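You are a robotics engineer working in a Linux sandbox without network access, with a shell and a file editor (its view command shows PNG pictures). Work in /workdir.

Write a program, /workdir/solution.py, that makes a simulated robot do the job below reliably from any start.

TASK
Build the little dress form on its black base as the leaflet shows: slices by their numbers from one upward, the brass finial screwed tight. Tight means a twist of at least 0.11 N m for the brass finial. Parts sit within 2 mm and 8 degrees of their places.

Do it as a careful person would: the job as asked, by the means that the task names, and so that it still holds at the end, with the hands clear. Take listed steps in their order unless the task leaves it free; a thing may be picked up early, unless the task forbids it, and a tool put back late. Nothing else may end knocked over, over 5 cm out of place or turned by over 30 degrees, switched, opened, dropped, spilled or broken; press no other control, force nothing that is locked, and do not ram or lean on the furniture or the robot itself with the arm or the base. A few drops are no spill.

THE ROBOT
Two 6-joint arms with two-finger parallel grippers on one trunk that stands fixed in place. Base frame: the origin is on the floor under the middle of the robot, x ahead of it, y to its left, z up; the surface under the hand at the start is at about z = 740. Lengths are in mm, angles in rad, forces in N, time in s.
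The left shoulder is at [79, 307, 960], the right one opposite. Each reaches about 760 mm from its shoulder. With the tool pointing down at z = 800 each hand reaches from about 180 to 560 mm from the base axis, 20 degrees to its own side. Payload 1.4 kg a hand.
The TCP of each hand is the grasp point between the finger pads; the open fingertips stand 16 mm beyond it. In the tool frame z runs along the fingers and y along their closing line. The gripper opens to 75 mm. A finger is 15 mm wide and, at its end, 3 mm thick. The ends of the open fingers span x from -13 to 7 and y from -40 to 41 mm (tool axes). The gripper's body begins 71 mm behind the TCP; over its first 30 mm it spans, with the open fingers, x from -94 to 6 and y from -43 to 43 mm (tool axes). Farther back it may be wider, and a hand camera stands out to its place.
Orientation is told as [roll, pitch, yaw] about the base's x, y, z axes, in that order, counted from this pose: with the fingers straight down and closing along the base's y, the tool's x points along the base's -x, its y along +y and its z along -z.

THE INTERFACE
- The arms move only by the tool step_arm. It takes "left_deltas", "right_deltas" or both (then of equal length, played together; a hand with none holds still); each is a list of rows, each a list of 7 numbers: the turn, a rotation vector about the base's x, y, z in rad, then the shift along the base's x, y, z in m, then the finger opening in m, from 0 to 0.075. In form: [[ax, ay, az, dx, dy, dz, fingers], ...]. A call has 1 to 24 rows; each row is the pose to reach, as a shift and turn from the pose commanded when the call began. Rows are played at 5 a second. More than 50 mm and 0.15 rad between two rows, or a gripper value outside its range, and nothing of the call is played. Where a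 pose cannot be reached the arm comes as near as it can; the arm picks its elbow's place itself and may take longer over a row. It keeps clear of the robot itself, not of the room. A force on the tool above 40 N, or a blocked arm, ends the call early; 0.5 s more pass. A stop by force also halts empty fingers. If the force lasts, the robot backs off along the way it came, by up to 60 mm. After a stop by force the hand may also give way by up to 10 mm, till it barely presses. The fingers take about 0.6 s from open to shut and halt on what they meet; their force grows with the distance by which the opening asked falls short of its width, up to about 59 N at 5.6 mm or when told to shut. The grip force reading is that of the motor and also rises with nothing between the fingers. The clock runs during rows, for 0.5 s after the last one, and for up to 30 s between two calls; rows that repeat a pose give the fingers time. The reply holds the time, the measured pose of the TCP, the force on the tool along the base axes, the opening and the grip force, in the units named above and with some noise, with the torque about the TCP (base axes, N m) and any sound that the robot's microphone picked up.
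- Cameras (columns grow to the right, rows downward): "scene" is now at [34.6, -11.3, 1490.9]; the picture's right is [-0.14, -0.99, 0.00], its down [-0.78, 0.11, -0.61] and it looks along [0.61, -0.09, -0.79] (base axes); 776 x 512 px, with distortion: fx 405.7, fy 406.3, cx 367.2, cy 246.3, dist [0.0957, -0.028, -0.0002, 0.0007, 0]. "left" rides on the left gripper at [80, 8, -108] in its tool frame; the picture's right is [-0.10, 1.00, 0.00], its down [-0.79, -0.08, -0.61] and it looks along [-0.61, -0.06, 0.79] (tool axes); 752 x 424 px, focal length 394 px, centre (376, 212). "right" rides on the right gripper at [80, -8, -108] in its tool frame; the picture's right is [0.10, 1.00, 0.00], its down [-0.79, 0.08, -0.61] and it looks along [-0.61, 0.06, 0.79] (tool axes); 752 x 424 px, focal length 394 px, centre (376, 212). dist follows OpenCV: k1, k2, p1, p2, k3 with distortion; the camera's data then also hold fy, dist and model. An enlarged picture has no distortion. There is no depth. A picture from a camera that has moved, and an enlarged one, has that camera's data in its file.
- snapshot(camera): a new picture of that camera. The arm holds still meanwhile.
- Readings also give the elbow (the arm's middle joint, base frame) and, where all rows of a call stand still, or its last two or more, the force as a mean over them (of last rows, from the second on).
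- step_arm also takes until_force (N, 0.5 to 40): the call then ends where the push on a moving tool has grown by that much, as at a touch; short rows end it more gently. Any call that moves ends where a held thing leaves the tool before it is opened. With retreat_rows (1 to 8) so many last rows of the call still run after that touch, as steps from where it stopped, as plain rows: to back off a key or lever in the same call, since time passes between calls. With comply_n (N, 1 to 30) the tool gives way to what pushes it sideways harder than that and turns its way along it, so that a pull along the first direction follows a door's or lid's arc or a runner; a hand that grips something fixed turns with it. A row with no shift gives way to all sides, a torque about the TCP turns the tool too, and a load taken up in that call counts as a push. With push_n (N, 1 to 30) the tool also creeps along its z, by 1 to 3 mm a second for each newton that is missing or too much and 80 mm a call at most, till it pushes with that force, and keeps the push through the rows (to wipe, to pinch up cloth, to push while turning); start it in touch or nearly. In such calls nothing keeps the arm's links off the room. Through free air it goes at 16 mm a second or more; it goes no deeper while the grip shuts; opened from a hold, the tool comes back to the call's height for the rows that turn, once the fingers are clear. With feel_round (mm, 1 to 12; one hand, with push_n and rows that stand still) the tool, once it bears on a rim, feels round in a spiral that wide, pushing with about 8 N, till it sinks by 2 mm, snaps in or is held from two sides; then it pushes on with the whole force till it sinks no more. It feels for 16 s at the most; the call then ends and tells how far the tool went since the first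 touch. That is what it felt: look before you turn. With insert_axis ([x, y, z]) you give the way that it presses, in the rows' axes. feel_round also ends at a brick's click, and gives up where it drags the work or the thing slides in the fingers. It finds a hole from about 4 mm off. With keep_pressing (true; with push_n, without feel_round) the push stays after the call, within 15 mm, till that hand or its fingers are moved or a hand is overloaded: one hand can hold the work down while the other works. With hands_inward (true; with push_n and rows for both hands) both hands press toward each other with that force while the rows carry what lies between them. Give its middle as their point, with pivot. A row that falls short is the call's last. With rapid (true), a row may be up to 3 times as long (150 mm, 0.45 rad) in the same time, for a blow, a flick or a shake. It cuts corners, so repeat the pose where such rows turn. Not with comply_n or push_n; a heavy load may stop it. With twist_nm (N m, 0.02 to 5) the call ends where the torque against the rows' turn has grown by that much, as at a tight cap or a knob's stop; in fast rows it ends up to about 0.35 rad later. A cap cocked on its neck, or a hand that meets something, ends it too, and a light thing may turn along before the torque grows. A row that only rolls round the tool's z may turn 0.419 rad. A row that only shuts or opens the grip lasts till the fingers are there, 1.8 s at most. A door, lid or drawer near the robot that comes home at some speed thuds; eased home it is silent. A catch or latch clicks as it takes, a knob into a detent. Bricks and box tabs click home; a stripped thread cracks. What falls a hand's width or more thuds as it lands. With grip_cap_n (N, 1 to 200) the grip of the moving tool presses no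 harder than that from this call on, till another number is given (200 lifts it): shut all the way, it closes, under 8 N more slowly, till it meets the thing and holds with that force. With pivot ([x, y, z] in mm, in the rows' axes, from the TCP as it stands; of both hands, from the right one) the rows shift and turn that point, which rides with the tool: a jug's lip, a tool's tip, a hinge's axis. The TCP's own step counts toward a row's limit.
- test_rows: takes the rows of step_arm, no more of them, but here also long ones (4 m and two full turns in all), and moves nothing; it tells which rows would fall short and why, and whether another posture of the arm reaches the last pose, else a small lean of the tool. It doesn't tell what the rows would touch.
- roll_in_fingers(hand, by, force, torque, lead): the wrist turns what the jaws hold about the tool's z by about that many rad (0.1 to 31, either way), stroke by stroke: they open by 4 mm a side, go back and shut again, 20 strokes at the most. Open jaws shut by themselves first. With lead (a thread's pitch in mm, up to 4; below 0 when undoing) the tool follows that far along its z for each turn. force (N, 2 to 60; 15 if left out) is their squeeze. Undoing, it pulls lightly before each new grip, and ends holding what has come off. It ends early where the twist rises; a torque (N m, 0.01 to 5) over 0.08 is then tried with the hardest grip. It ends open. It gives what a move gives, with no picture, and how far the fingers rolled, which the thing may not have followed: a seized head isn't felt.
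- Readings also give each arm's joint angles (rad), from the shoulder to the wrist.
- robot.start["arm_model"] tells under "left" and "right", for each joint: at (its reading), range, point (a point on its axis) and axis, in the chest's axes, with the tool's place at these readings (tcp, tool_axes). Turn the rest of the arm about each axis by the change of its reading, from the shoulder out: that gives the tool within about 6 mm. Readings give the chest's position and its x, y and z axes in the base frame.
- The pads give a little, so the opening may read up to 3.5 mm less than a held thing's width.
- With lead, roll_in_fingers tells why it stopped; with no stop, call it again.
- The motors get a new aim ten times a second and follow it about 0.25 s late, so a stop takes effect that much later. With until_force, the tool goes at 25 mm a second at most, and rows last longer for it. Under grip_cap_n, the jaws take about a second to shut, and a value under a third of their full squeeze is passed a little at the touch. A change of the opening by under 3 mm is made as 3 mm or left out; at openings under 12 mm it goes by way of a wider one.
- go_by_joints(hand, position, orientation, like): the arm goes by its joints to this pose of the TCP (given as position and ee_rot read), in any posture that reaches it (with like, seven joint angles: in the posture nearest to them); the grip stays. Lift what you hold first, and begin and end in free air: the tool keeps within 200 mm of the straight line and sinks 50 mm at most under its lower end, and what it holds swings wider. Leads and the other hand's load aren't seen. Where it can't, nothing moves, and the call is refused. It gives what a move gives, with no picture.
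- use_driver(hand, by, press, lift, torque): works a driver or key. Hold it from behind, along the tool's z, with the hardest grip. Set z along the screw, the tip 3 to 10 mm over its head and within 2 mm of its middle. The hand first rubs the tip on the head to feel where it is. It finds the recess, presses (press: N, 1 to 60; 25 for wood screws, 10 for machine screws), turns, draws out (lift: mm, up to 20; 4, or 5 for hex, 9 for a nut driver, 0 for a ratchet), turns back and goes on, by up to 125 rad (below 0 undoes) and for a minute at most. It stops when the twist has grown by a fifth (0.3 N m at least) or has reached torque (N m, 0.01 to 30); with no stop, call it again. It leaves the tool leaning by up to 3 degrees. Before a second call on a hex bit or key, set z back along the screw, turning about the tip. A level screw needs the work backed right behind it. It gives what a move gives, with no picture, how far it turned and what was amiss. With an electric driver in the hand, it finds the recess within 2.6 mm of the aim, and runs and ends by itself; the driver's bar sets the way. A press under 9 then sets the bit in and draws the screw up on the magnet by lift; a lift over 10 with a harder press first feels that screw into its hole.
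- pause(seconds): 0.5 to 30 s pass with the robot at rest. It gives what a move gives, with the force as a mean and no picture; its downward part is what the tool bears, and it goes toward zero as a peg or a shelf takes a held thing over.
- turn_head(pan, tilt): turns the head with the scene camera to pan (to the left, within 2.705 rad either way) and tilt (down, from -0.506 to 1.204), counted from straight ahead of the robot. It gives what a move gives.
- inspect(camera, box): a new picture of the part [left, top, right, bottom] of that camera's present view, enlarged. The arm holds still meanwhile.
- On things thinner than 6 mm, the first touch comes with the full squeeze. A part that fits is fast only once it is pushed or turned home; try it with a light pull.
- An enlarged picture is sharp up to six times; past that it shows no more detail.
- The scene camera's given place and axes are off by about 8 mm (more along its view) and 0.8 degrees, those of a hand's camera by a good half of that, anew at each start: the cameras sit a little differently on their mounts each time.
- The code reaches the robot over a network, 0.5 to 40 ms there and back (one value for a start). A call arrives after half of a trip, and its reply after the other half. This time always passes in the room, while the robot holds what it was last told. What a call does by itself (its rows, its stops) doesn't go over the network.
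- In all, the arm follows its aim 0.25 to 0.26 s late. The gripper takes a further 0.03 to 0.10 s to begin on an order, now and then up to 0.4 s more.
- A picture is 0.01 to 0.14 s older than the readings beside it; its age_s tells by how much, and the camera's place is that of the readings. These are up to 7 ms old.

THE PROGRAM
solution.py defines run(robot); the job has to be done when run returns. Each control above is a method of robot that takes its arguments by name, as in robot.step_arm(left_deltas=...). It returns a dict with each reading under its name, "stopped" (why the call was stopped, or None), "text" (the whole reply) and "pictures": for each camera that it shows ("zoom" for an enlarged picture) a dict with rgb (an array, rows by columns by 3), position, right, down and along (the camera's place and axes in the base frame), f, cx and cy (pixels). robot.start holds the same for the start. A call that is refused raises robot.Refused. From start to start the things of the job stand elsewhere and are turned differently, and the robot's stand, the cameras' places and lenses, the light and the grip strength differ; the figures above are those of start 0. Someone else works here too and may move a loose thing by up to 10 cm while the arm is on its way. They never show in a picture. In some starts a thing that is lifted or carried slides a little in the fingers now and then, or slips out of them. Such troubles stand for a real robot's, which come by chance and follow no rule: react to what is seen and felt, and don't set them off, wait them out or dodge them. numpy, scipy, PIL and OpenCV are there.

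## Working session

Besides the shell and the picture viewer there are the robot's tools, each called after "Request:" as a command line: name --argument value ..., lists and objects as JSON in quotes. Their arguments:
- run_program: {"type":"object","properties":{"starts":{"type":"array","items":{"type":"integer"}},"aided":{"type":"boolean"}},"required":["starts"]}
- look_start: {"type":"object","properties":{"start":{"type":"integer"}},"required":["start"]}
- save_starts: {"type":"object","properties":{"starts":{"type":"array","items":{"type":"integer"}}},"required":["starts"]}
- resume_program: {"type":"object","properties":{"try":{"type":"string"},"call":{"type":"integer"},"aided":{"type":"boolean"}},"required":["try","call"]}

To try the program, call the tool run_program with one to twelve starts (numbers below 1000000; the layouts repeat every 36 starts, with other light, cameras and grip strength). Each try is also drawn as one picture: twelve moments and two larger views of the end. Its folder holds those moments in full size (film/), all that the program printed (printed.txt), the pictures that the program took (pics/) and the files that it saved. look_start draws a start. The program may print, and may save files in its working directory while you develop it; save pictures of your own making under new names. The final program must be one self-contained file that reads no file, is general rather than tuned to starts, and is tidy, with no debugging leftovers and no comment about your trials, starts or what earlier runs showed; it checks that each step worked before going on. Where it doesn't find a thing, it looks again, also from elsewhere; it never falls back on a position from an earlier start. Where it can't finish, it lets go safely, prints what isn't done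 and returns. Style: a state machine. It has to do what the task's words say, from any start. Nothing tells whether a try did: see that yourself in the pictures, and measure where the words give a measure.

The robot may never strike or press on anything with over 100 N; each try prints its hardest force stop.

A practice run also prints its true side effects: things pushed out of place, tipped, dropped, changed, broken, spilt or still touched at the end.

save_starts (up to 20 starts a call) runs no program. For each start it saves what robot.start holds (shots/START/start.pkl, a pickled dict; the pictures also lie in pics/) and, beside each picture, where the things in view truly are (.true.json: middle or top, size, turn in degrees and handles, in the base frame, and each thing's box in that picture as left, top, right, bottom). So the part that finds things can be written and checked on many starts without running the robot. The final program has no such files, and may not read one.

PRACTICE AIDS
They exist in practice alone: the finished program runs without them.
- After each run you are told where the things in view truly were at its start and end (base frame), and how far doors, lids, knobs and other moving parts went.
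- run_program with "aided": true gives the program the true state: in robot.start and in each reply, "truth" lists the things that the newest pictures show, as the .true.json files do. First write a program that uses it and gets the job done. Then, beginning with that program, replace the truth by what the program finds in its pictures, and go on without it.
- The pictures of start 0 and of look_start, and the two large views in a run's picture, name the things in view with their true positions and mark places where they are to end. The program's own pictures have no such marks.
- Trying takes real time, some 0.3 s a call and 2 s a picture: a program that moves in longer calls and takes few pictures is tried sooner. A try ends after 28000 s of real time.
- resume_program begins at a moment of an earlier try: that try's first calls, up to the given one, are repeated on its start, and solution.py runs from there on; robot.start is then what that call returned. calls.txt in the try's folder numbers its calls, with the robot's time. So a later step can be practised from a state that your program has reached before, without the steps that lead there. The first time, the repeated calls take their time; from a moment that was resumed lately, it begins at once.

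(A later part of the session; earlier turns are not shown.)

```bash
cd /workdir && cat src/h_wrench.py; cat build.py
```

```text
# ---------------------------------------------------------------- turning the finial

WRENCH_PITCH = np.radians(55)
CLEAR = 42.0  # how far the hand draws back to let the head see the finial
KNURL = 21.8  # the finial's width where it is gripped


def knurl_grip(point, yaw):
    return shift(*point) @ pinch((0, 0, 9.0), yaw, WRENCH_PITCH, 5.0)


def stroke_range(room, arm):
    """The tool yaws, the lowest and the highest, between which an arm can turn the finial in one grip."""
    yaws = np.radians(np.arange(-120, 121, 3))
    grips = np.array([knurl_grip(room.seat("finial")[:3, 3] + 3 * UP, yaw) for yaw in yaws])
    Q, clear = arm.solve(grips), arm.solve(grips @ shift(z=-CLEAR))
    free = (slack(Q) > 0.14) & (slack(clear) > 0.08) & (room.clearance(arm, Q, room.posts(), 42, tips=False) > 3)
    for elbow in (0.85, 0.7, 0.55):  # a stretched elbow makes fine moves jumpy
        runs = ndimage.label(free & (Q[:, 2] > elbow))[0]
        low, high = yaws[runs == np.bincount(runs, runs > 0).argmax()][[0, -1]] if runs.any() else (0.0, 0.0)
        if high - low > 1.3:
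            break
    spare = max(high - low - 1.9, 0) / 2
    return low + spare, high - spare


class Wrench:
    """An arm that grips the finial from the side and swings round it."""

    def __init__(self, arm, span, top, rise):
        self.arm, (self.low, self.high) = arm, span
        self.top, self.rise = top, rise  # the disc's top and the finial's height over it
        self.yaw = (self.low + self.high) / 2  # of the tool
        self.hold = np.eye(4)  # how the grip that was got differs from the one that was meant
        self.centres = {}  # where this arm finds the axis of the undisturbed stack, by the tool's yaw

    @property
    def point(self):
        return self.top[:3, 3] + self.rise * UP

    @property
    def bearing(self):
        return np.arctan2(self.top[1, 3], self.top[0, 3])

    @property
    def aside(self):
        """The end of the stroke at which the head sees the stack best."""
        return max(self.low, self.high, key=lambda yaw: abs(yaw - self.bearing))

    def within(self, yaw):
        return np.clip(yaw, self.low, self.high)

    def centre(self, yaw):
        yaws = sorted(self.centres)
        return np.array([np.interp(yaw, yaws, axis) for axis in np.array([self.centres[y] for y in yaws]).T])

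    def path(self, yaw, step, change=np.zeros(3)):
        shares = np.linspace(0, 1, int(abs(yaw - self.yaw) / step) + 2)[1:]
        grips = [knurl_grip(self.point + t * change, self.yaw + t * (yaw - self.yaw)) for t in shares]
        return self.arm.solve(np.array(grips) @ self.hold)

    def measure(self):
        """Find the top of the stack and the finial on it."""
        view = self.arm.look(self.top[:3, 3] - 8 * UP, 44)
        view.covers.append((SHAPE["finial"], shift(z=self.rise) @ self.top))
        below = view.find(TOP, self.top, weights([0.01, 0.01, 0.05], 2.5), 7, turn(2, [-0.3, -0.15, 0, 0.15]))
        view.covers[-1] = TOP, below.pose
        above = view.find(SHAPE["finial"], below.pose @ shift(z=self.rise), weights(0.01, [0.3, 0.3, 2]), 3)
        if min(below.quality, above.quality) < 0.33:
            raise Trouble("the finial is not to be seen on its stud")
        self.top = standing(*below.pose[:2, 3], heading(below.pose), below.pose[2, 3])
        self.rise = above.pose[2, 3] - below.pose[2, 3]

    def swing(self, yaw):
        """Go round the finial with open jaws and look at it from there."""
        change = self.centre(yaw) - self.centre(self.yaw) if self.centres else np.zeros(3)
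        self.arm.follow(self.path(yaw, 0.12, change), exact=True)
        self.top, self.yaw = shift(*change) @ self.top, yaw
        self.measure()

    @contextmanager
    def out_of_sight(self):
        """Draw the open fingers off the finial for the while."""
        self.arm.withdraw(knurl_grip(self.point, self.yaw) @ shift(z=-CLEAR))
        yield
        self.arm.glide(knurl_grip(self.point, self.yaw) @ shift(z=-10))

    def take(self, yaw, force, accuracy=1.6):
        for _ in range(3):
            self.swing(yaw)
            grip = knurl_grip(self.point, yaw)
            if self.arm.settle(grip, accuracy, scale=(15, 15, 10, 1, 1, 1.1), tries=8) < 3.0:
                hold = shift(*(inv(grip) @ self.arm.pose)[:3, 3] * [1, 0, 1])
                self.arm.grip(KNURL, force)
                self.hold = hold
                return
        raise Trouble("the fingers do not get to it")

    def recentre(self, offset, heading):
        """Take in how the head sees the top: this far off the base's axis and turned to this heading."""
        error = self.top[:3, 3] - offset - self.centre(self.yaw)
        self.centres = {yaw: centre + error for yaw, centre in self.centres.items()}
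        self.top = standing(*self.top[:2, 3], heading, self.top[2, 3])

    def release(self):
        self.hold = np.eye(4)
        self.arm.jaws(42)

    def turn(self, yaw, aside=0.0, **options):
        """Turn the gripped finial to this tool yaw, over the stack's axis or aside; true if a twist limit ended it."""
        change = self.centre(yaw) + aside - np.r_[self.top[:2, 3], self.centre(self.yaw)[2]]
        path = self.path(yaw, 0.08, change)
        self.top, self.yaw = shift(*change) @ self.top, yaw
        stopped = self.arm.follow([*path, path[-1]], free=False, **options)
        if stopped:
            self.yaw = heading(self.arm.pose @ DOWN)
            self.top = shift(*self.centre(self.yaw) - self.top[:3, 3]) @ self.top
        return stopped


import sys,glob
# build.py (dev build) | final | core | resume RUN CALL [extra.py]
src=''.join(open(f).read() for f in sorted(glob.glob('/workdir/src/*.py')))
open('/workdir/tmp/core.py','w').write(src)
a=sys.argv[1] if len(sys.argv)>1 else ''
extra=''
if a=='resume':
    f=sorted(glob.glob(f'/workdir/runs/{sys.argv[2]}*/st_{sys.argv[3]}_*.pkl'))[0]; print(f); extra=f'\nRESUME={f!r}; N0={int(sys.argv[3])}\n'+''.join(open(x).read() for x in sys.argv[4:])
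elif a.endswith('.py'): extra=open(a).read()
if a=='final': open('/workdir/solution.py','w').write(src.rstrip()+'\n')
elif a!='core': open('/workdir/solution.py','w').write(src+extra+open('/workdir/devtail.py').read())
```

```bash
cd /workdir && cat src/a_geometry.py src/b_shapes.py
```

```text
"""Build the dress form: survey the table, stack the parts in the leaflet's order, screw on the finial.

Lengths are in mm and angles in rad; a pose is a 4 x 4 matrix. A part's own frame has its origin at the
bottom of its axis, x along its long side and -y towards its front.
"""
import itertools
from contextlib import contextmanager, suppress
from dataclasses import dataclass

import cv2
import numpy as np
from scipy import ndimage
from scipy.spatial import ConvexHull
from scipy.spatial.transform import Rotation

TABLE = 740.0
UP = np.array([0.0, 0.0, 1.0])


class Trouble(Exception):
    """A step did not work; the state machine decides what to do about it."""


# ---------------------------------------------------------------- geometry

def turn(axis, angle):
    """Poses that turn about the coordinate axis 0, 1 or 2."""
    angle = np.asarray(angle, float)
    T = np.zeros(angle.shape + (4, 4))
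    i, j = (axis + 1) % 3, (axis + 2) % 3
    T[..., axis, axis] = T[..., 3, 3] = 1
    T[..., i, i] = T[..., j, j] = np.cos(angle)
    T[..., j, i] = np.sin(angle)
    T[..., i, j] = -T[..., j, i]
    return T


def shift(x=0.0, y=0.0, z=0.0):
    T = np.zeros(np.broadcast(x, y, z).shape + (4, 4)) + np.eye(4)
    T[..., 0, 3], T[..., 1, 3], T[..., 2, 3] = x, y, z
    return T


def pose(R, p):
    T = np.eye(4)
    T[:3, :3], T[:3, 3] = R, p
    return T


def inv(T):
    return np.linalg.inv(T)


def apply(T, points):
    return np.asarray(points, float) @ T[:3, :3].T + T[:3, 3]


def norm(v):
    return np.linalg.norm(v, axis=-1)


def unit(v):
    return v / (norm(v)[..., None] + 1e-12)


def wrap(angle):
    return (angle + np.pi) % (2 * np.pi) - np.pi


def nudge(T, x):
    """T turned about its own origin by x[:3] and shifted by x[3:], both in the outer axes."""
    return pose(Rotation.from_rotvec(x[:3]).as_matrix() @ T[:3, :3], T[:3, 3] + x[3:])


def gap(T, origin):
    """The nudge that takes origin to T."""
    return np.r_[Rotation.from_matrix(T[:3, :3] @ origin[:3, :3].T).as_rotvec(), T[:3, 3] - origin[:3, 3]]


def heading(T):
    return np.arctan2(T[1, 0], T[0, 0])


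def lean(T):
    return np.arccos(np.clip(T[2, 2], -1, 1))


def standing(x, y, yaw, z=TABLE):
    return shift(x, y, z) @ turn(2, yaw)


def weights(turns, shifts):
    """The information matrix of a pose that is known to these standard deviations."""
    return np.diag(1 / np.square(np.r_[np.broadcast_to(turns, 3), np.broadcast_to(shifts, 3)]))


# ---------------------------------------------------------------- kinematics

SIDE = {"right": 1, "left": -1}
LOW = np.array([-2.583, -1.535, 0.035, -1.535, 0.035, -2.059])
HIGH = np.array([3.019, 2.059, 3.054, 1.535, 3.106, 2.059])
DOWN = np.diag([-1.0, 1.0, -1.0, 1.0])
WRIST_TO_TCP = np.array([-44.0, 0.0, -166.34])
JOINT_AXES = (2, 1, 1, 1, 0, 2)


def shoulder(hand):
    return np.array([60.0, -300.0 * SIDE[hand], 960.0])


def tool(yaw, pitch):
    """A tool orientation with level jaws; with pitch the fingers point ahead and the camera sinks."""
    return turn(2, yaw) @ turn(1, -np.asarray(pitch)) @ DOWN


def chain(hand, q):
    """The frames of the six joints and of the TCP."""
    s, half = SIDE[hand], np.pi / 2
    angles = (s * q[..., 0], q[..., 1], q[..., 2] - half, q[..., 3] - half, s * (half - q[..., 4]), -s * q[..., 5])
    links = (shoulder(hand), (20, 0, 0), (0, 0, 264), (245, 0, 60), (0, 0, -74), (0, 0, 0))
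    frames = []
    for axis, angle, link in zip(JOINT_AXES, angles, links):
        step = turn(axis, angle)
        step[..., :3, 3] = link
        frames.append(frames[-1] @ step if frames else step)
    return frames + [frames[-1] @ shift(*WRIST_TO_TCP) @ DOWN]


def jacobian(hand, frames, point):
    """Turn and shift of a point that rides with the tool, for each joint."""
    s = SIDE[hand]
    axes = np.stack([f[..., :3, a] * sign for f, a, sign in zip(frames, JOINT_AXES, (s, 1, 1, 1, -s, -s))], -2)
    origins = np.stack([f[..., :3, 3] for f in frames[:6]], -2)
    return np.concatenate([axes, np.cross(axes, point[..., None, :] - origins)], -1).swapaxes(-1, -2)


def joints(hand, T):
    """Joint angles for TCP poses, elbow up; NaN where a pose is out of reach."""
    s, upper, fore = SIDE[hand], 264.0, np.hypot(245, 60)
    W = (T @ DOWN)[..., :3, :3]
    wrist = T[..., :3, 3] - W @ WRIST_TO_TCP - shoulder(hand)
    azimuth = np.arctan2(wrist[..., 1], wrist[..., 0])
    M = turn(2, -azimuth)[..., :3, :3] @ W
    pitch = np.arctan2(M[..., 0, 2], M[..., 2, 2])
    r = norm(wrist[..., :2]) - 20 + 74 * np.sin(pitch)
    z = wrist[..., 2] + 74 * np.cos(pitch)
    d = np.hypot(r, z)
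    cosine = np.where(d < upper + fore - 1, (upper ** 2 + d ** 2 - fore ** 2) / (2 * upper * d), np.nan)
    lift = np.arctan2(r, z) - np.arccos(np.clip(cosine, -1, 1))
    slope = np.arctan2(60, 245) - np.arctan2(z - upper * np.cos(lift), r - upper * np.sin(lift))
    return np.stack([s * azimuth, lift, slope - lift + np.pi / 2, pitch - slope + np.pi / 2,
                     np.pi / 2 + s * np.arcsin(np.clip(M[..., 1, 2], -1, 1)),
                     -s * np.arctan2(M[..., 1, 0], M[..., 1, 1])], -1)


def slack(q):
    """How far joint angles are from the ends of their ranges and from a stretched elbow."""
    low = np.maximum(LOW, [-9, -9, 0.42, -9, 0.2, -9])
    high = np.minimum(HIGH, [9, 9, 9, 9, 2.94, 9])
    return np.nan_to_num(np.minimum(q - low, high - q).min(-1), nan=-9.0)


# ---------------------------------------------------------------- shapes of the parts and the fingers

SLICES = tuple(f"slice {n}" for n in range(1, 10))
ORDER = ("base", "foot", "stem", "hem") + SLICES + ("shoulder", "neck", "disc", "finial")
HEIGHT = dict(zip(ORDER, (19.0, 18.0, 34.0, 14.0) + (18.0,) * 11 + (8.3, 26.3)))
SEAT = dict(zip(ORDER, np.cumsum([0.0] + [HEIGHT[name] for name in ORDER[:-1]])))
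PEG_HEIGHT = dict(zip(ORDER, (11.0, 10.0, 10.0) + (9.0,) * 11 + (16.0, 7.7, 0.0)))  # what stands above a part's top
KEYED = ORDER[:-3]  # the parts that carry a keyed peg
BODY = SLICES + ("shoulder",)  # the parts with a seam down their front
ROUND = ORDER[-2:]  # the parts that fit at any turn
LYING = shift(z=10.9) @ turn(1, np.pi / 2) @ shift(z=-9.0)  # the finial on its side, knob towards +x
BANDS = {"slice 3": 8.0, "slice 5": 9.6, "slice 8": 5.7}

# Sections of the torso, from the bottom of slice 1 to the top of slice 9: half length, back, front, bust.
TORSO = np.array([
    [43.05, 27.90, 26.12, 0.00], [43.54, 29.45, 26.61, 0.00], [43.28, 30.46, 26.61, 0.00],
    [40.45, 28.32, 25.80, 0.00], [33.38, 21.71, 22.42, 0.00], [31.82, 19.96, 21.43, 0.00],
    [34.93, 21.57, 23.30, 0.13], [37.92, 22.79, 27.16, 4.65], [39.83, 24.08, 25.58, 3.04],
    [43.39, 21.48, 18.82, 0.11]])
BULGE = np.array([
    [0.10, 0.00, 0.00, 0.00], [-0.03, -0.05, 0.00, 0.00], [0.10, -0.10, 0.28, 0.00],
    [0.52, 0.51, 0.34, 0.00], [-0.75, 0.03, -0.04, 0.00], [-0.25, 0.00, 0.00, 0.00],
    [-0.03, 0.12, -0.22, -0.07], [-0.05, -0.09, 0.14, 0.23], [0.77, 0.71, 0.41, -0.63]])
SHOULDER = np.array([
    [3.0, 43.06, 20.47, 17.79], [7.5, 41.59, 18.90, 15.86], [13.0, 31.33, 16.93, 14.72], [18.0, 16.94, 15.10, 14.08]])
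HEM = ((0, 1.5), (0.2, 0.75), (0.75, 0.2), (1.5, 0), (12, 0), (13, 0.27), (13.73, 1), (14, 2))  # height, inset
# Turned parts, each as convex pieces of (radius, height).
TURNED = {
    "base": [[(61.5, 0.0), (61.95, 7.6), (59.0, 9.0), (28.0, 18.6)]],
    "foot": [[(26.9, 0.0), (27.05, 11.0), (24.5, 14.0), (21.5, 16.2), (17.5, 17.7), (12.0, 18.05)]],
    "stem": [[(17.45, 0.0), (17.5, 12.0), (12.9, 16.0)], [(12.9, 16.0), (12.2, 21.0), (12.15, 27.0)],
             [(12.15, 27.0), (19.0, 31.0), (19.05, 34.1)]],
    "neck": [[(15.86, 0.0), (14.07, 18.0)], [(2.98, 18.0), (2.98, 32.5), (2.04, 34.0)]],
    "disc": [[(16.0, 0.0), (16.0, 8.26)]],
    "finial": [[(9.9, 0.0), (10.9, 1.0), (10.9, 13.1), (8.7, 15.6)], [(3.3, 15.0), (3.3, 18.0)],
               [(3.3, 17.5), (6.3, 20.4), (6.2, 23.35), (2.8, 26.3)]]}


def oval(z, half, back, front, bust=0.0, power=2.3, count=72):
    angle = np.arange(count) * 2 * np.pi / count
    c, s = np.cos(angle), np.sin(angle)
    x, y = half * np.sign(c) * abs(c) ** (2 / power), np.sign(s) * abs(s) ** (2 / power)
    y = y * np.where(s > 0, back, front + bust * np.exp(-((abs(x) - 14.7) / 14.2) ** 2))
    return np.c_[x, y, np.full(count, z)]


def circle(radius, z):
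    return oval(z, radius, radius, radius, power=2, count=int(np.clip(2 * radius + 12, 16, 96)))


def trapezoid(z, inset=0.0):
    front, back, depth = 7.02 - 0.69 * inset, 11.51 - 1.44 * inset, 6.0 - inset
    return np.array([[front, -depth, z], [back, depth, z], [-back, depth, z], [-front, -depth, z]])


def section(name, z):
    n, t = SLICES.index(name), z / HEIGHT[name]
    return oval(z, *(TORSO[n] * (1 - t) + TORSO[n + 1] * t + BULGE[n] * 4 * t * (1 - t)))


def solids(name):
    """A part as a list of convex pieces, each a stack of rings."""
    top, rise = HEIGHT[name], PEG_HEIGHT[name]
    if name in SLICES:
        pieces = [[section(name, z) for z in np.linspace(0, top, 4)]]
    elif name == "shoulder":
        pieces = [[oval(0, *TORSO[9])] + [oval(*row) for row in SHOULDER]]
    elif name == "hem":
        pieces = [[oval(z, 45 - inset, 29 - inset, 29 - inset, power=2) for z, inset in HEM]]
    else:
        pieces = [[circle(piece[0][0], z) * [r / piece[0][0], r / piece[0][0], 1] for r, z in piece]
                  for piece in TURNED[name]]
    if name in KEYED:
        pieces.append([trapezoid(top), trapezoid(top + rise - 1.58), trapezoid(top + rise, 1.27)])
    return [np.array(piece) for piece in pieces]


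def markings(name):
    """Rings that show on a part's surface, each with the way that it faces."""
    if name in BANDS:
        rings = [section(name, BANDS[name] + edge) for edge in (-1.6, 1.6)]
        return [(ring, unit(np.cross(np.roll(ring, -1, 0) - ring, UP))) for ring in rings]
    label = np.array([[-20.0, -38.5, 16.0], [-20.0, -46.3, 13.5], [20.0, -46.3, 13.5], [20.0, -38.5, 16.0]])
    return {"base": [(label, UP), (circle(28.0, 18.9), UP)], "disc": [(circle(3.35, 8.26), UP)],
            "finial": [(circle(3.25, 0.0), -UP)]}.get(name, [])


def planes(points):
    return np.unique(ConvexHull(points).equations.round(3), axis=0)


def hidden(points, eye, faces, skin):
    """Which points the convex body with these faces, shrunk by skin, hides from the eye."""
    depth = -(points @ faces[:, :3].T + faces[:, 3] + skin)
    rate = (eye - points) @ faces[:, :3].T
    t = depth / np.where(abs(rate) < 1e-9, 1e-9, rate)
    return np.maximum(np.where(rate < 0, t, 0).max(1), 0) < np.where(rate >= 0, t, 1).min(1)


class Shape:
    """Points along the edges of a body, with the two faces that meet at each of them."""

    def __init__(self, pieces, marks=(), bodies=None, skin=0.4, spacing=1.5, knurled=False):
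        self.skin, self.knurled, edges = skin, knurled, []
        for rings in pieces:
            after, up = np.roll(rings, -1, 1), np.broadcast_to(UP, rings[:1].shape)
            walls = unit(np.cross(after[1:] - rings[:-1], rings[1:] - after[:-1]))
            faces = np.concatenate([-up, walls, up])
            edges += [(rings, after, faces[:-1], faces[1:]), (rings[:-1], rings[1:], np.roll(walls, 1, 1), walls)]
        for ring, normal in marks:
            edges.append((ring, np.roll(ring, -1, 0)) + (np.broadcast_to(normal, ring.shape),) * 2)
        start, end, one, other = (np.concatenate([edge[i].reshape(-1, 3) for edge in edges]) for i in range(4))
        counts = np.maximum(1, np.round(norm(end - start) / spacing)).astype(int)
        edge = np.repeat(np.arange(len(counts)), counts)
        t = (np.concatenate([np.arange(n) for n in counts]) + 0.5) / counts[edge]
        self.points = start[edge] + (end - start)[edge] * t[:, None]
        self.tangent, self.length = unit(end - start)[edge], (norm(end - start) / counts)[edge]
        self.one, self.other = one[edge], other[edge]
        marked = edge >= len(start) - sum(len(ring) for ring, _ in marks)
        self.sharp = ((one * other).sum(1) < (-1 if knurled else 0.85))[edge] | marked
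        self.usable, self.pieces = np.ones(len(edge), bool), [rings.reshape(-1, 3) for rings in pieces]
        self.bodies = [planes(rings[:, ::max(1, rings.shape[1] // 20)].reshape(-1, 3)) for rings in bodies or pieces]
        self.middle = (self.points.min(0) + self.points.max(0)) / 2
        self.radius = norm(self.points - self.middle).max()

    def seen(self, eye):
        """Indices of the points on outlines and creases that the eye sees; a knurled body shows only its outline."""
        ray = eye - self.points
        a, b = (ray * self.one).sum(1), (ray * self.other).sum(1)
        index = np.nonzero(self.usable & ((a * b < 0) | (self.sharp & (a > 0) & (b > 0))))[0]
        for faces in self.bodies:
            for viewer in (eye, -100 * eye)[:1 + self.knurled]:
                index = index[~hidden(self.points[index], viewer, faces, 0.4 if viewer is eye else 0.2)]
        return index


def fingers(opening):
    """The two fingers in the tool frame."""
    sections = ((-45, -58.6, 7.0, 21.0, 2.65), (-11.5, -28.9, 6.8, 7.1, 0.6), (16, -6.4, 6.0, 2.85, 0.0))
    one = np.array([[[x0, inner, z], [x1, inner, z], [x1, outer, z], [x0, min(outer, inner + 3), z]]
                    for z, x0, x1, outer, inner in sections]) + [0, opening / 2, 0]
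    pair = [one, one[:, ::-1] * [1, -1, 1]]
    shape = Shape(pair, bodies=[finger[i:i + 2] for finger in pair for i in (0, 1)], skin=-0.8)
    shape.usable = (abs(shape.tangent[:, 2]) > 0.01) | (shape.points[:, 2] > 15)
    return shape


def stack(count):
    """The upper end of the first count parts put together, with its origin where the next part is to sit."""
    pieces, bodies, marks = [], [], []
    for index in range(max(count - 3, 0), count):
        name, down = ORDER[index], UP * (SEAT[ORDER[count]] - SEAT[ORDER[index]])
        own = [piece - down for piece in solids(name)[:-1 if name in KEYED and index < count - 1 else None]]
        bodies += own
        marks += [(ring - down, normal) for ring, normal in markings(name)]
        if pieces and ORDER[index - 1] in SLICES:
            own[0] = np.concatenate([pieces.pop(), own[0][1:]])
        pieces += own
    return Shape(pieces, marks, bodies)


def resting(name):
    """A part's pose on the table when it is not turned."""
    return shift(z=TABLE) @ (LYING if name == "finial" else np.eye(4))


def rests(name, T):
    """Whether a part at T stands or lies on the table as it was laid out."""
    return np.allclose(T[2], resting(name)[2], atol=1e-3)


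def grounded(name, T):
    """A part turned as in T, with its middle over the origin and its lowest point on the table."""
    x, y, _ = apply(T, SHAPE[name].middle)
    return shift(-x, -y, TABLE - apply(T, SHAPE[name].points)[:, 2].min()) @ T


MOUTH = [(trapezoid(0.0, -0.3), -UP)]  # of the socket in a part's underside
SHAPE = {name: Shape(solids(name), markings(name) + MOUTH * (name in KEYED)) for name in ORDER}
OUTLINE = {**SHAPE, "finial": Shape(solids("finial"), knurled=True)}  # the shapes by which parts are searched for
TOP = stack(len(ORDER) - 1)  # what the finial is screwed onto
WAIST = Shape(solids("slice 5")[:1], markings("slice 5"))  # its wall alone, for its rims don't show in the stack
WAIST.usable = abs(WAIST.points[:, 2] - HEIGHT["slice 5"] / 2) < HEIGHT["slice 5"] / 2 - 0.5
SOCKET = Shape(solids("neck")[:1], MOUTH, spacing=0.7)  # the neck from below
```

```bash
cd /workdir && cat src/c_view.py src/d_arm.py
```

```text
# ---------------------------------------------------------------- finding shapes in a picture

FOUND = 0.4  # the least quality of a fit that is believed
FAINT = 0.28  # the same for things that stay where they are and show few edges


@dataclass
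class Fit:
    pose: np.ndarray
    quality: float  # the share of the expected outline that the picture shows
    information: np.ndarray
    length: float  # of the expected outline


class View:
    """An undistorted picture with its camera's pose; covers lists the (shape, pose) of what may hide things."""

    def __init__(self, picture, camera, covers=()):
        self.rgb, self.camera, self.covers = picture["rgb"], camera, list(covers)
        self.f, self.centre = picture["f"], np.array([picture["cx"], picture["cy"]]) - 0.5
        self.size = np.array(self.rgb.shape[1::-1])
        self.layers, self.fields = {}, {}

    @property
    def eye(self):
        return self.camera[:3, 3]

    def project(self, points):
        local = (np.asarray(points, float) - self.eye) @ self.camera[:3, :3]
        return local[..., :2] / np.maximum(local[..., 2:], 1) * self.f + self.centre

    def ray(self, pixels):
        slope = (np.asarray(pixels, float) - self.centre) / self.f
        return np.concatenate([slope, np.ones(slope.shape[:-1] + (1,))], -1) @ self.camera[:3, :3].T

    def scale(self, T):
        """Pixels for each mm at this pose."""
        return self.f / max(20.0, (T[:3, 3] - self.eye) @ self.camera[:3, 2])

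    def inside(self, pixels, border=4):
        return ((pixels > border) & (pixels < self.size - 1 - border)).all(-1)

    @staticmethod
    def sample(image, pixels):
        pixels = pixels.astype(np.float32)
        return cv2.remap(image, pixels[..., 0], pixels[..., 1], cv2.INTER_LINEAR, borderMode=cv2.BORDER_REPLICATE)

    def tint(self, one, other):
        """The logarithm of the ratio of two colour channels, which shadows hardly change."""
        rgb = cv2.GaussianBlur(self.rgb.astype(np.float32), (0, 0), min(self.f / 1500 + 0.3, 1.2)) + 4
        return np.log(rgb[..., one] / rgb[..., other])

    def brass(self):
        """How much of each pixel shows brass, with its white highlights filled in."""
        mask = np.clip((self.tint(1, 2) - 0.45) / 0.25, 0, 1)
        solid = ndimage.binary_fill_holes(cv2.morphologyEx(mask, cv2.MORPH_CLOSE, np.ones((5, 5))) > 0.5)
        return np.maximum(mask, ndimage.binary_erosion(solid, border_value=1))

    def tones(self, knurled=False):
        """The picture as edges are sought in it; for a knurled part the brass is painted over in one colour."""
        if knurled not in self.layers:
            rgb = self.rgb.astype(np.float32)
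            if knurled:
                rgb += self.brass()[..., None] * (np.float32([255, 200, 0]) - rgb)
            self.layers[knurled] = cv2.GaussianBlur(np.sqrt(rgb + 6) * 16, (0, 0), 1.0)
        return self.layers[knurled]

    def outline(self, shape, T):
        """The edge points in sight: their places, pixels, normals in the picture and lengths."""
        index = shape.seen(apply(inv(T), self.eye))
        points = apply(T, shape.points[index])
        pixels = self.project(points)
        along = (self.project(points + 0.1 * shape.tangent[index] @ T[:3, :3].T) - pixels) * 10
        free = self.inside(pixels)
        for cover, at in self.covers:
            if cover is not shape:
                back = inv(at)
                for faces in cover.bodies:
                    free[free] = ~hidden(apply(back, points[free]), apply(back, self.eye), faces, cover.skin)
        length = norm(along) / self.scale(T) * shape.length[index]
        return points[free], pixels[free], (unit(along)[:, ::-1] * [1, -1])[free], length[free]

    def field(self, step, knurled):
        """The direction of edges, as doubled angles, on a grid of step pixels."""
        if (step, knurled) not in self.fields:
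            small = cv2.resize(self.tones(knurled), None, fx=1 / step, fy=1 / step, interpolation=cv2.INTER_AREA)
            gx, gy = cv2.Sobel(small, -1, 1, 0) / 8, cv2.Sobel(small, -1, 0, 1) / 8
            doubled = np.stack([(gx * gx - gy * gy).sum(2), 2 * (gx * gy).sum(2)], -1)
            self.fields[step, knurled] = cv2.GaussianBlur(doubled / (norm(doubled)[..., None] + 30), (0, 0), 0.9)
        return self.fields[step, knurled]

    def slide(self, shape, T, reach, grain=0.8):
        """The best shift of a shape across the picture within reach: its score and the shifted pose."""
        scale = self.scale(T)
        step = max(1, round(scale * grain))
        field, span = self.field(step, shape.knurled), int(reach * scale / step) + 1
        _, pixels, normal, length = self.outline(shape, T)
        if len(pixels) < 10:
            return -1.0, T
        cells = np.minimum(np.round((pixels + 0.5) / step - 0.5).astype(int), np.array(field.shape[1::-1]) - 1)
        low, high = cells.min(0), cells.max(0) + 1
        pattern = np.zeros((high[1] - low[1], high[0] - low[0], 2), np.float32)
        doubled = np.c_[normal[:, 0] ** 2 - normal[:, 1] ** 2, 2 * normal[:, 0] * normal[:, 1]]
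        np.add.at(pattern, (cells[:, 1] - low[1], cells[:, 0] - low[0]), doubled * length[:, None])
        area = np.pad(field, ((span, span), (span, span), (0, 0)))[low[1]:high[1] + 2 * span, low[0]:high[0] + 2 * span]
        _, score, _, at = cv2.minMaxLoc(cv2.matchTemplate(area, pattern, cv2.TM_CCORR))
        return score / length.sum(), shift(*self.camera[:3, :2] @ ((np.array(at) - span) * step / scale)) @ T

    def edges(self, shape, T, reach):
        """For each outline point: how a nudge moves it, its distance to the picture's edge, its weight and length."""
        points, pixels, normal, length = self.outline(shape, T)
        if len(points) < 10:
            return None
        scale = self.scale(T)
        width = max(reach * scale, 1.5)
        offsets = np.arange(-int(1.5 * width) - 3, int(1.5 * width) + 4)
        across = pixels[:, None] + normal[:, None] * offsets[:, None]
        along = normal[:, None, ::-1] * [1, -1] * min(2.0, 0.4 * scale)
        profile = sum(self.sample(self.tones(shape.knurled), across + along * k) for k in (-1, 0, 1)) / 3
        slope = norm(profile[:, 2:] - profile[:, :-2]) / 2
        a, b, c, offsets = slope[:, :-2], slope[:, 1:-1], slope[:, 2:], offsets[2:-2]
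        score = np.where((b >= a) & (b > c), b / (b + 8) * np.exp(-0.5 * (offsets / width) ** 2), 0)
        best = np.arange(len(score)), score.argmax(1)
        a, b, c = a[best], b[best], c[best]
        distance = (offsets[best[1]] + np.clip(0.5 * (a - c) / np.minimum(a - 2 * b + c, -1e-6), -0.5, 0.5)) / scale
        local = (points - self.eye) @ self.camera[:3, :3]
        rate = np.c_[normal, -(normal * local[:, :2]).sum(1) / local[:, 2]] * (self.f / local[:, 2:] / scale)
        rate = rate @ self.camera[:3, :3].T
        weight = length * (score[best] > 0) * b * b / (b * b + 16)
        return np.c_[np.cross(points - T[:3, 3], rate), rate], distance, weight, length

    def fit(self, shape, T, prior, trust, reaches=(2, 1.2, 0.8, 0.5, 0.35, 0.35)):
        """Pull the shape from pose T onto the picture's edges; trust is the information in the prior pose."""
        finest = 0.5 / self.scale(T)
        for reach in reaches:
            edges = self.edges(shape, T, reach)
            if edges is None:
                return Fit(T, 0.0, np.zeros((6, 6)), 0.0)
            rate, distance, weight, length = edges
            spread, pull, x = max(0.4 * reach, finest), trust @ gap(prior, T), np.zeros(6)
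            for _ in range(4):
                weighted = rate.T * (weight / (1 + ((distance - rate @ x) / spread) ** 2) ** 2 / spread ** 2 / 8)
                x = np.linalg.solve(weighted @ rate + trust, weighted @ distance + pull)
            T = nudge(T, x)
        met = abs(distance - rate @ x) < max(0.3, 1.5 * finest)
        return Fit(T, float((weight * met).sum() / length.sum()), weighted @ rate, float(length.sum()))

    def scatter(self, fit):
        """The covariance of a fit's place; sizes tell little about distance, so it is wide along the line of sight."""
        ray = fit.pose[:3, 3] - self.eye
        own = inv(fit.information / 4 + weights(0.015, 50))[3:, 3:]
        return own + np.outer(ray, ray) * 0.015 ** 2 + np.eye(3) * (0.05 / max(fit.quality, 0.01) ** 2) ** 2

    def find(self, shape, prior, trust, reach, turns=(np.eye(4),)):
        """Search for the shape within reach of the prior pose, also along the line of sight and in several turns."""
        sight = unit(prior[:3, 3] - self.eye)
        spread = np.sqrt(sight @ inv(trust)[3:, 3:] @ sight)
        step = 0.035 * norm(prior[:3, 3] - self.eye)
        count = int(min(2 * spread, reach) / step + 0.5)
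        starts = [self.slide(shape, shift(*sight * step * k) @ prior @ turned, reach)
                  for k in range(-count, count + 1) for turned in turns]
        starts = [T for _, T in sorted(starts, key=lambda start: -start[0])[:3]]
        fits = [self.fit(shape, T, prior if len(turns) == 1 else pose(T[:3, :3], prior[:3, 3]), trust) for T in starts]
        if reach < 10:
            fits.append(self.fit(shape, prior, prior, trust, (1, 0.7, 0.5, 0.35, 0.35)))
        return max(fits, key=lambda fit: fit.quality)


# ---------------------------------------------------------------- one arm: friction, calibration, camera

FRICTION = np.array([[-7, 0, -22, -25, -14, -12], [6, 0, 15, 22, 14, 12]]) / 1000  # lead that moves a joint down, up
JUMPINESS = np.array([0.5, 0.6, 1.0, 1.6, 1.2, 1.4]) / 1000
SUBSETS = np.array(list(itertools.product((0, 1), repeat=6)), float)
MODEL_SPREAD = np.r_[0.02, 0.04, 0.04, 0.045, 0.03, 0.03, 3e-5, 4e-5, 1.5e-4, 1.5e-4, 0.01, 0.01, 0.014, [12.0] * 3]
CHARTED = inv(weights([0.006, 0.006, 0.03], [1.5, 1.5, 0.8]))  # the covariance of a pose that the head has measured
FALLEN = inv(weights(0.15, 8.0))  # the same for a part that does not rest flat on the table
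WOBBLES = np.concatenate([np.eye(4)[None]] + [turn(axis, [-0.15, 0.15]) for axis in range(3)])


def camera_pose(picture):
    return pose(np.array([picture["right"], picture["down"], picture["along"]]).T, picture["position"])


def zoom_box(picture, camera, point, radius):
    """The part of a camera's picture that holds a ball, in the picture's own proportions."""
    size = np.array(picture["rgb"].shape[1::-1])
    local = apply(inv(camera), point)
    slope = local[:2] / max(local[2], 20.0)
    square = slope @ slope
    k1, k2 = picture.get("dist", (0, 0))[:2]
    pixel = slope * (1 + k1 * square + k2 * square ** 2) * picture["f"] + [picture["cx"], picture["cy"]]
    half = size / 2 * np.clip(2 * picture["f"] * radius / max(local[2], 20.0) / size[1], 1 / 6, 0.99)
    pixel = np.clip(pixel, half, size - half)
    return [int(v) for v in (*(pixel - half), *(pixel + half))]


class Arm:
    """Moves in joint space, leads each joint by its friction and learns how its readings differ from the truth."""

    def __init__(self, robot, hand, readings):
        self.robot, self.hand, self.readings = robot, hand, readings
        self.lens = robot.start["pictures"][hand]
        self.mount = inv(self.read) @ camera_pose(self.lens)
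        self.errors, self.doubt = np.zeros(16), np.diag(MODEL_SPREAD ** 2)
        self.command, self.opening, self.force = self.q, 75.0, 200
        self.grit, self.stuck = np.ones((2, 6)), np.zeros((2, 6))  # friction as learnt; leads that moved nothing
        self.load = None  # the name of the held part and its pose in the tool frame
        self.twin = None  # the other arm

    @property
    def read(self):
        roll, pitch, yaw = self.readings[self.hand + "_ee_rot"]
        return shift(*self.readings[self.hand + "_position"]) @ turn(2, yaw) @ turn(1, pitch) @ turn(0, roll) @ DOWN

    @property
    def q(self):
        """The joint angles that agree best with their own readings and with that of the tool's pose."""
        q = np.delete(self.readings[self.hand + "_joint angles"], 2)
        frames = chain(self.hand, q)
        J = jacobian(self.hand, frames, frames[-1][:3, 3])
        weighted = J.T @ weights(0.0007, 0.12)
        return q + np.linalg.solve(weighted @ J + np.eye(6) / 0.0008 ** 2, weighted @ gap(self.read, frames[-1]))

    @property
    def pose(self):
        return self.model(self.q)

    @property
    def held(self):
        return self.pose @ self.load[1]

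    @property
    def width(self):
        return self.readings[self.hand + "_opening"]

    def bend(self, q, errors):
        """What each joint's true angle exceeds its reading by: an offset and the sag under the hand's weight."""
        frames = chain(self.hand, q)
        lever = jacobian(self.hand, frames, frames[5][..., :3, 3] - 60 * frames[5][..., :3, 2])[..., 5, :]
        return errors[:6] + np.r_[0, errors[6:10], 0] * lever

    def stand(self, errors):
        at = shift(*shoulder(self.hand))
        return nudge(at, errors[10:]) @ inv(at)

    def frames(self, q, errors=None):
        errors = self.errors if errors is None else errors
        stand = self.stand(errors)
        return [stand @ frame for frame in chain(self.hand, q + self.bend(q, errors))]

    def model(self, q, errors=None):
        return self.frames(q, errors)[-1]

    def solve(self, T):
        q = joints(self.hand, inv(self.stand(self.errors)) @ T)
        return q - self.bend(q - self.bend(q, self.errors), self.errors)

    def sensitivity(self, T):
        """How the seen pose of a thing at T changes with each error of the model."""
        q = self.q
        local = inv(self.model(q)) @ T
        return np.array([gap(self.model(q, self.errors + step) @ local, T) / step.sum()
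                         for step in np.diag(MODEL_SPREAD / 50)]).T

    def learn(self, fit, expected, spread):
        """Correct the model by a thing that was expected at a pose with this covariance; returns its pose anew."""
        local, shared = inv(self.pose) @ fit.pose, self.doubt @ self.sensitivity(expected).T
        trust = inv(spread)
        self.errors = self.errors - shared @ trust @ gap(fit.pose, expected)
        self.doubt = self.doubt - shared @ (trust - trust @ inv(trust + fit.information / 4) @ trust) @ shared.T
        self.doubt += np.diag(MODEL_SPREAD / 100) ** 2
        return self.pose @ local

    def call(self, control, **arguments):
        reply = getattr(self.robot, control)(**arguments)
        self.readings.update(reply)
        return reply

    def jump(self, q):
        """Go by joints; this also tells the program anew which pose the arm is commanded to."""
        T = chain(self.hand, q)[-1]
        angles = Rotation.from_matrix((T @ DOWN)[:3, :3]).as_euler("xyz")
        self.call("go_by_joints", hand=self.hand, position=T[:3, 3].tolist(), orientation=angles.tolist(),
                  like=np.insert(q, 2, 0).tolist())
        self.command = q

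    def rows(self, commands):
        origin = chain(self.hand, self.command)[-1]
        return [(np.r_[gap(T, origin), self.opening] / [1, 1, 1, 1000, 1000, 1000, 1000]).tolist()
                for T in chain(self.hand, np.array(commands))[-1]]

    def play(self, commands, hold=0, **options):
        """Send joint commands as rows, cut to the length that a row may have; true if a twist limit ended them."""
        steps, last = [], self.command
        for q in np.clip(commands, LOW + 0.004, HIGH - 0.004):
            change = gap(chain(self.hand, q)[-1], chain(self.hand, last)[-1])
            count = int(max(norm(change[:3]) / 0.125, norm(change[3:]) / 42, abs(q - last).max() / 0.14)) + 1
            steps += list(np.linspace(last, q, count + 1)[1:])
            last = q
        steps += [last] * hold
        for first in range(0, len(steps), 24):
            batch = steps[first:first + 24]
            reply = self.call("step_arm", **{self.hand + "_deltas": self.rows(batch)}, **options)
            self.command = batch[-1]
            if reply["stopped"]:  # a stop sets the commands of both arms to where they are
                self.command, self.twin.command = self.q, self.twin.q
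            if "twist_nm" in options and "torque grew" in (reply["stopped"] or ""):
                return True
            mishaps = [line for line in reply["text"].splitlines() if "out of reach" in line or "leant on" in line]
            if reply["stopped"] or mishaps:
                self.jump(self.q)
                raise Trouble(reply["stopped"] or mishaps[0])
        return False

    def friction(self, q):
        """The leads at which each joint stops going down and going up; the shoulder's grow with the weight on it."""
        reach = norm(chain(self.hand, q)[5][:2, 3] - shoulder(self.hand)[:2])
        return self.grit * (FRICTION + np.outer([-0.002 - 6.5e-5 * reach, 0.008 + 3.5e-5 * reach], np.eye(6)[1]))

    def arrive(self, commands, goal, free=True):
        """Play commands, let the joints creep in, then slacken them so that none slips on; free if out of touch."""
        before, edges = self.q, self.friction(goal)
        self.play(list(commands) + [commands[-1]] * 2 + [goal + edges.mean(0)])
        lead, moved = commands[-1] - self.q, self.q - before
        pushed = np.array([lead < edges[0] / 2, lead > edges[1] / 2])
        self.stuck = np.where(pushed, lead, np.where(abs(moved) > 0.003, 0, self.stuck))
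        if free:
            slid = pushed & (abs(moved) > 0.004)
            self.grit = np.clip(self.grit * np.where(slid, 0.8 + 0.2 * lead / edges, 1), 0.6, 2.2)

    def follow(self, path, exact=False, free=True, **options):
        """Move through joint waypoints."""
        anchor, lead, commands = self.q, self.command - self.q, []
        for q in path:
            moves = abs(q - anchor) > 0.0015
            down, up = self.friction(q)
            lead = np.where(moves, np.where(q > anchor, up, down), lead)
            anchor = np.where(moves, q, anchor)
            commands.append(anchor + lead)
        self.stuck = np.zeros((2, 6))
        return self.arrive(commands, anchor, free) if exact else self.play(commands, **options)

    def line(self, T, step, margin=0.0):
        """Joint waypoints along the straight way to pose T, and which of them the arm gets to on that way."""
        start = self.pose
        change = gap(T, start)
        count = int(max(norm(change[3:]) / step, norm(change[:3]) / (step / 200))) + 1
        path = self.solve(np.array([nudge(start, change * k / count) for k in range(1, count + 1)]))
        return path, np.logical_and.accumulate(((path > LOW + margin) & (path < HIGH - margin)).all(1))

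    def correct(self, change, point, scale):
        """Nudge the tool about a point with those joints that do so most surely; scale weighs the six errors."""
        q = self.q
        J = jacobian(self.hand, chain(self.hand, q), point) * scale[:, None]
        options = J * SUBSETS[:, None, :]
        moves = np.linalg.solve(options.swapaxes(1, 2) @ options + 1e-3 * np.eye(6),
                                ((change * scale) @ options)[..., None])[..., 0]
        edges = self.friction(q)
        edge, stuck = (np.where(moves > 0, pair[1], pair[0]) for pair in (edges, self.stuck))
        lead = np.sign(moves) * np.maximum(abs(0.9 * edge + moves), abs(stuck + 0.5 * moves) + 0.001)
        likely = (moves + 0.7 * (lead - 0.9 * edge - moves)) * SUBSETS
        noise = (JUMPINESS * SUBSETS) ** 2 + (0.1 * moves) ** 2
        best = (norm(likely @ J.T - change * scale) ** 2 + noise @ (J ** 2).sum(0))[1:].argmin() + 1
        self.arrive([q + np.where(SUBSETS[best] > 0, lead[best], edges.mean(0))], q + likely[best])

    def settle(self, T, within, offset=np.eye(4), scale=(30, 30, 25, 1, 1, 1), tries=12):
        """Bring the frame at offset from the TCP to pose T as the joints read it; returns the weighted error."""
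        for tried in range(tries + 1):
            now = self.pose @ offset
            change = gap(T, now)
            if norm(change * scale) < within * (1 + 0.1 * tried) or tried == tries:
                return norm(change * scale)
            self.correct(change, now[:3, 3], np.array(scale, float))

    def glide(self, T, step=15.0, exact=False, free=True):
        path, reached = self.line(T, step)
        if not reached.all():
            raise Trouble(f"the {self.hand} arm cannot go straight there")
        self.follow(path, exact, free)

    def withdraw(self, T):
        """Go straight towards pose T as far as the arm can."""
        path, reached = self.line(T, 15.0, 0.06)
        if reached.any():
            self.follow(path[reached])

    def jaws(self, opening):
        self.opening = min(float(opening), 75.0)
        self.play([self.command], hold=1)

    def grip(self, width, force=200):
        """Shut the jaws on something that should be this wide."""
        self.opening = 0.0
        self.play([self.command], hold=1, **({} if force == self.force else {"grip_cap_n": force}))
        self.force = force
        if not width - 4.5 < self.width < width + 3:
            raise Trouble(f"the jaws shut to {self.width:.1f} mm on something {width:.1f} mm wide")

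    def let_go(self, back=30.0):
        """Open the jaws a little and draw them off what they held."""
        self.jaws(self.width + 16)
        self.load = None
        self.withdraw(shift(z=5) @ self.pose @ shift(z=-back))

    def look(self, point=None, radius=60.0):
        """A picture of the hand's camera, enlarged about a ball if one is given."""
        camera = self.pose @ self.mount
        if point is None:
            picture = self.robot.snapshot(camera=self.hand)["pictures"][self.hand]
        else:
            box = zoom_box(self.lens, camera, point, radius)
            picture = self.robot.inspect(camera=self.hand, box=box)["pictures"]["zoom"]
        covers = [(fingers(self.width), self.pose)]
        if self.load:
            covers.append((SHAPE[self.load[0]], self.held))
        return View(picture, camera, covers)

    def sight(self, shapes, T, what, covers=(), least=FOUND, fallen=False):
        """Look for a thing that is charted at T, by any of these shapes, and learn from it; its pose for this arm."""
        J = self.sensitivity(T)
        spread = (FALLEN if fallen else CHARTED) + J @ self.doubt @ J.T
        reach = np.clip(3 * np.sqrt(np.diag(spread)[3:].max()), 6, 80)
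        view = self.look(apply(T, shapes[0].middle), shapes[0].radius + reach)
        view.covers += covers
        fits = [view.find(shape, T, inv(spread), reach, WOBBLES[:None if fallen else 1]) for shape in shapes]
        fit = max(fits, key=lambda fit: fit.quality)
        if fit.quality < 0.5 and reach < 15:
            wider = view.find(shapes[0], T, inv(8 * spread), 2.5 * reach)
            if wider.quality > max(fit.quality + 0.12, 0.45):
                fit, spread = wider, 8 * spread
        if fit.quality < least or fit.length < 25:
            raise Trouble(f"the {what} is not where it was last seen")
        return self.learn(fit, T, spread)

    def follow_load(self, view, loose=False):
        """Find the held part anew in a picture of this hand's camera; loose if it may have shifted a good deal."""
        name, shape = self.load[0], SHAPE[self.load[0]]
        if self.width < 5:
            raise Trouble(f"the {name} has left the fingers")
        fit = view.fit(shape, self.held, self.held, weights(0.01, 0.5), (0.8, 0.5, 0.35, 0.35))
        if loose or fit.quality < 0.55:
            fit = max(fit, view.find(shape, self.held, weights(0.06, 2.5), 6), key=lambda one: one.quality)
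        if loose and fit.quality < 0.5:
            fit = max(fit, view.find(shape, self.held, weights(0.12, 4), 14, WOBBLES), key=lambda one: one.quality)
        if fit.quality < FOUND:
            raise Trouble("it is not where it was gripped")
        self.load = name, inv(self.pose) @ fit.pose
        view.covers[-1] = shape, fit.pose

    def find_load(self):
        self.follow_load(self.look(apply(self.held, SHAPE[self.load[0]].middle), SHAPE[self.load[0]].radius + 8), True)

    def find_fingers(self):
        """Learn where the camera sits on the hand from where it sees the fingers."""
        view = self.look(self.pose[:3, 3], 55)
        fit = view.find(view.covers[0][0], self.pose, weights(0.004, 5), 16)
        if fit.quality > 0.5:
            self.mount = inv(fit.pose) @ view.camera
        return fit.quality > 0.5
```

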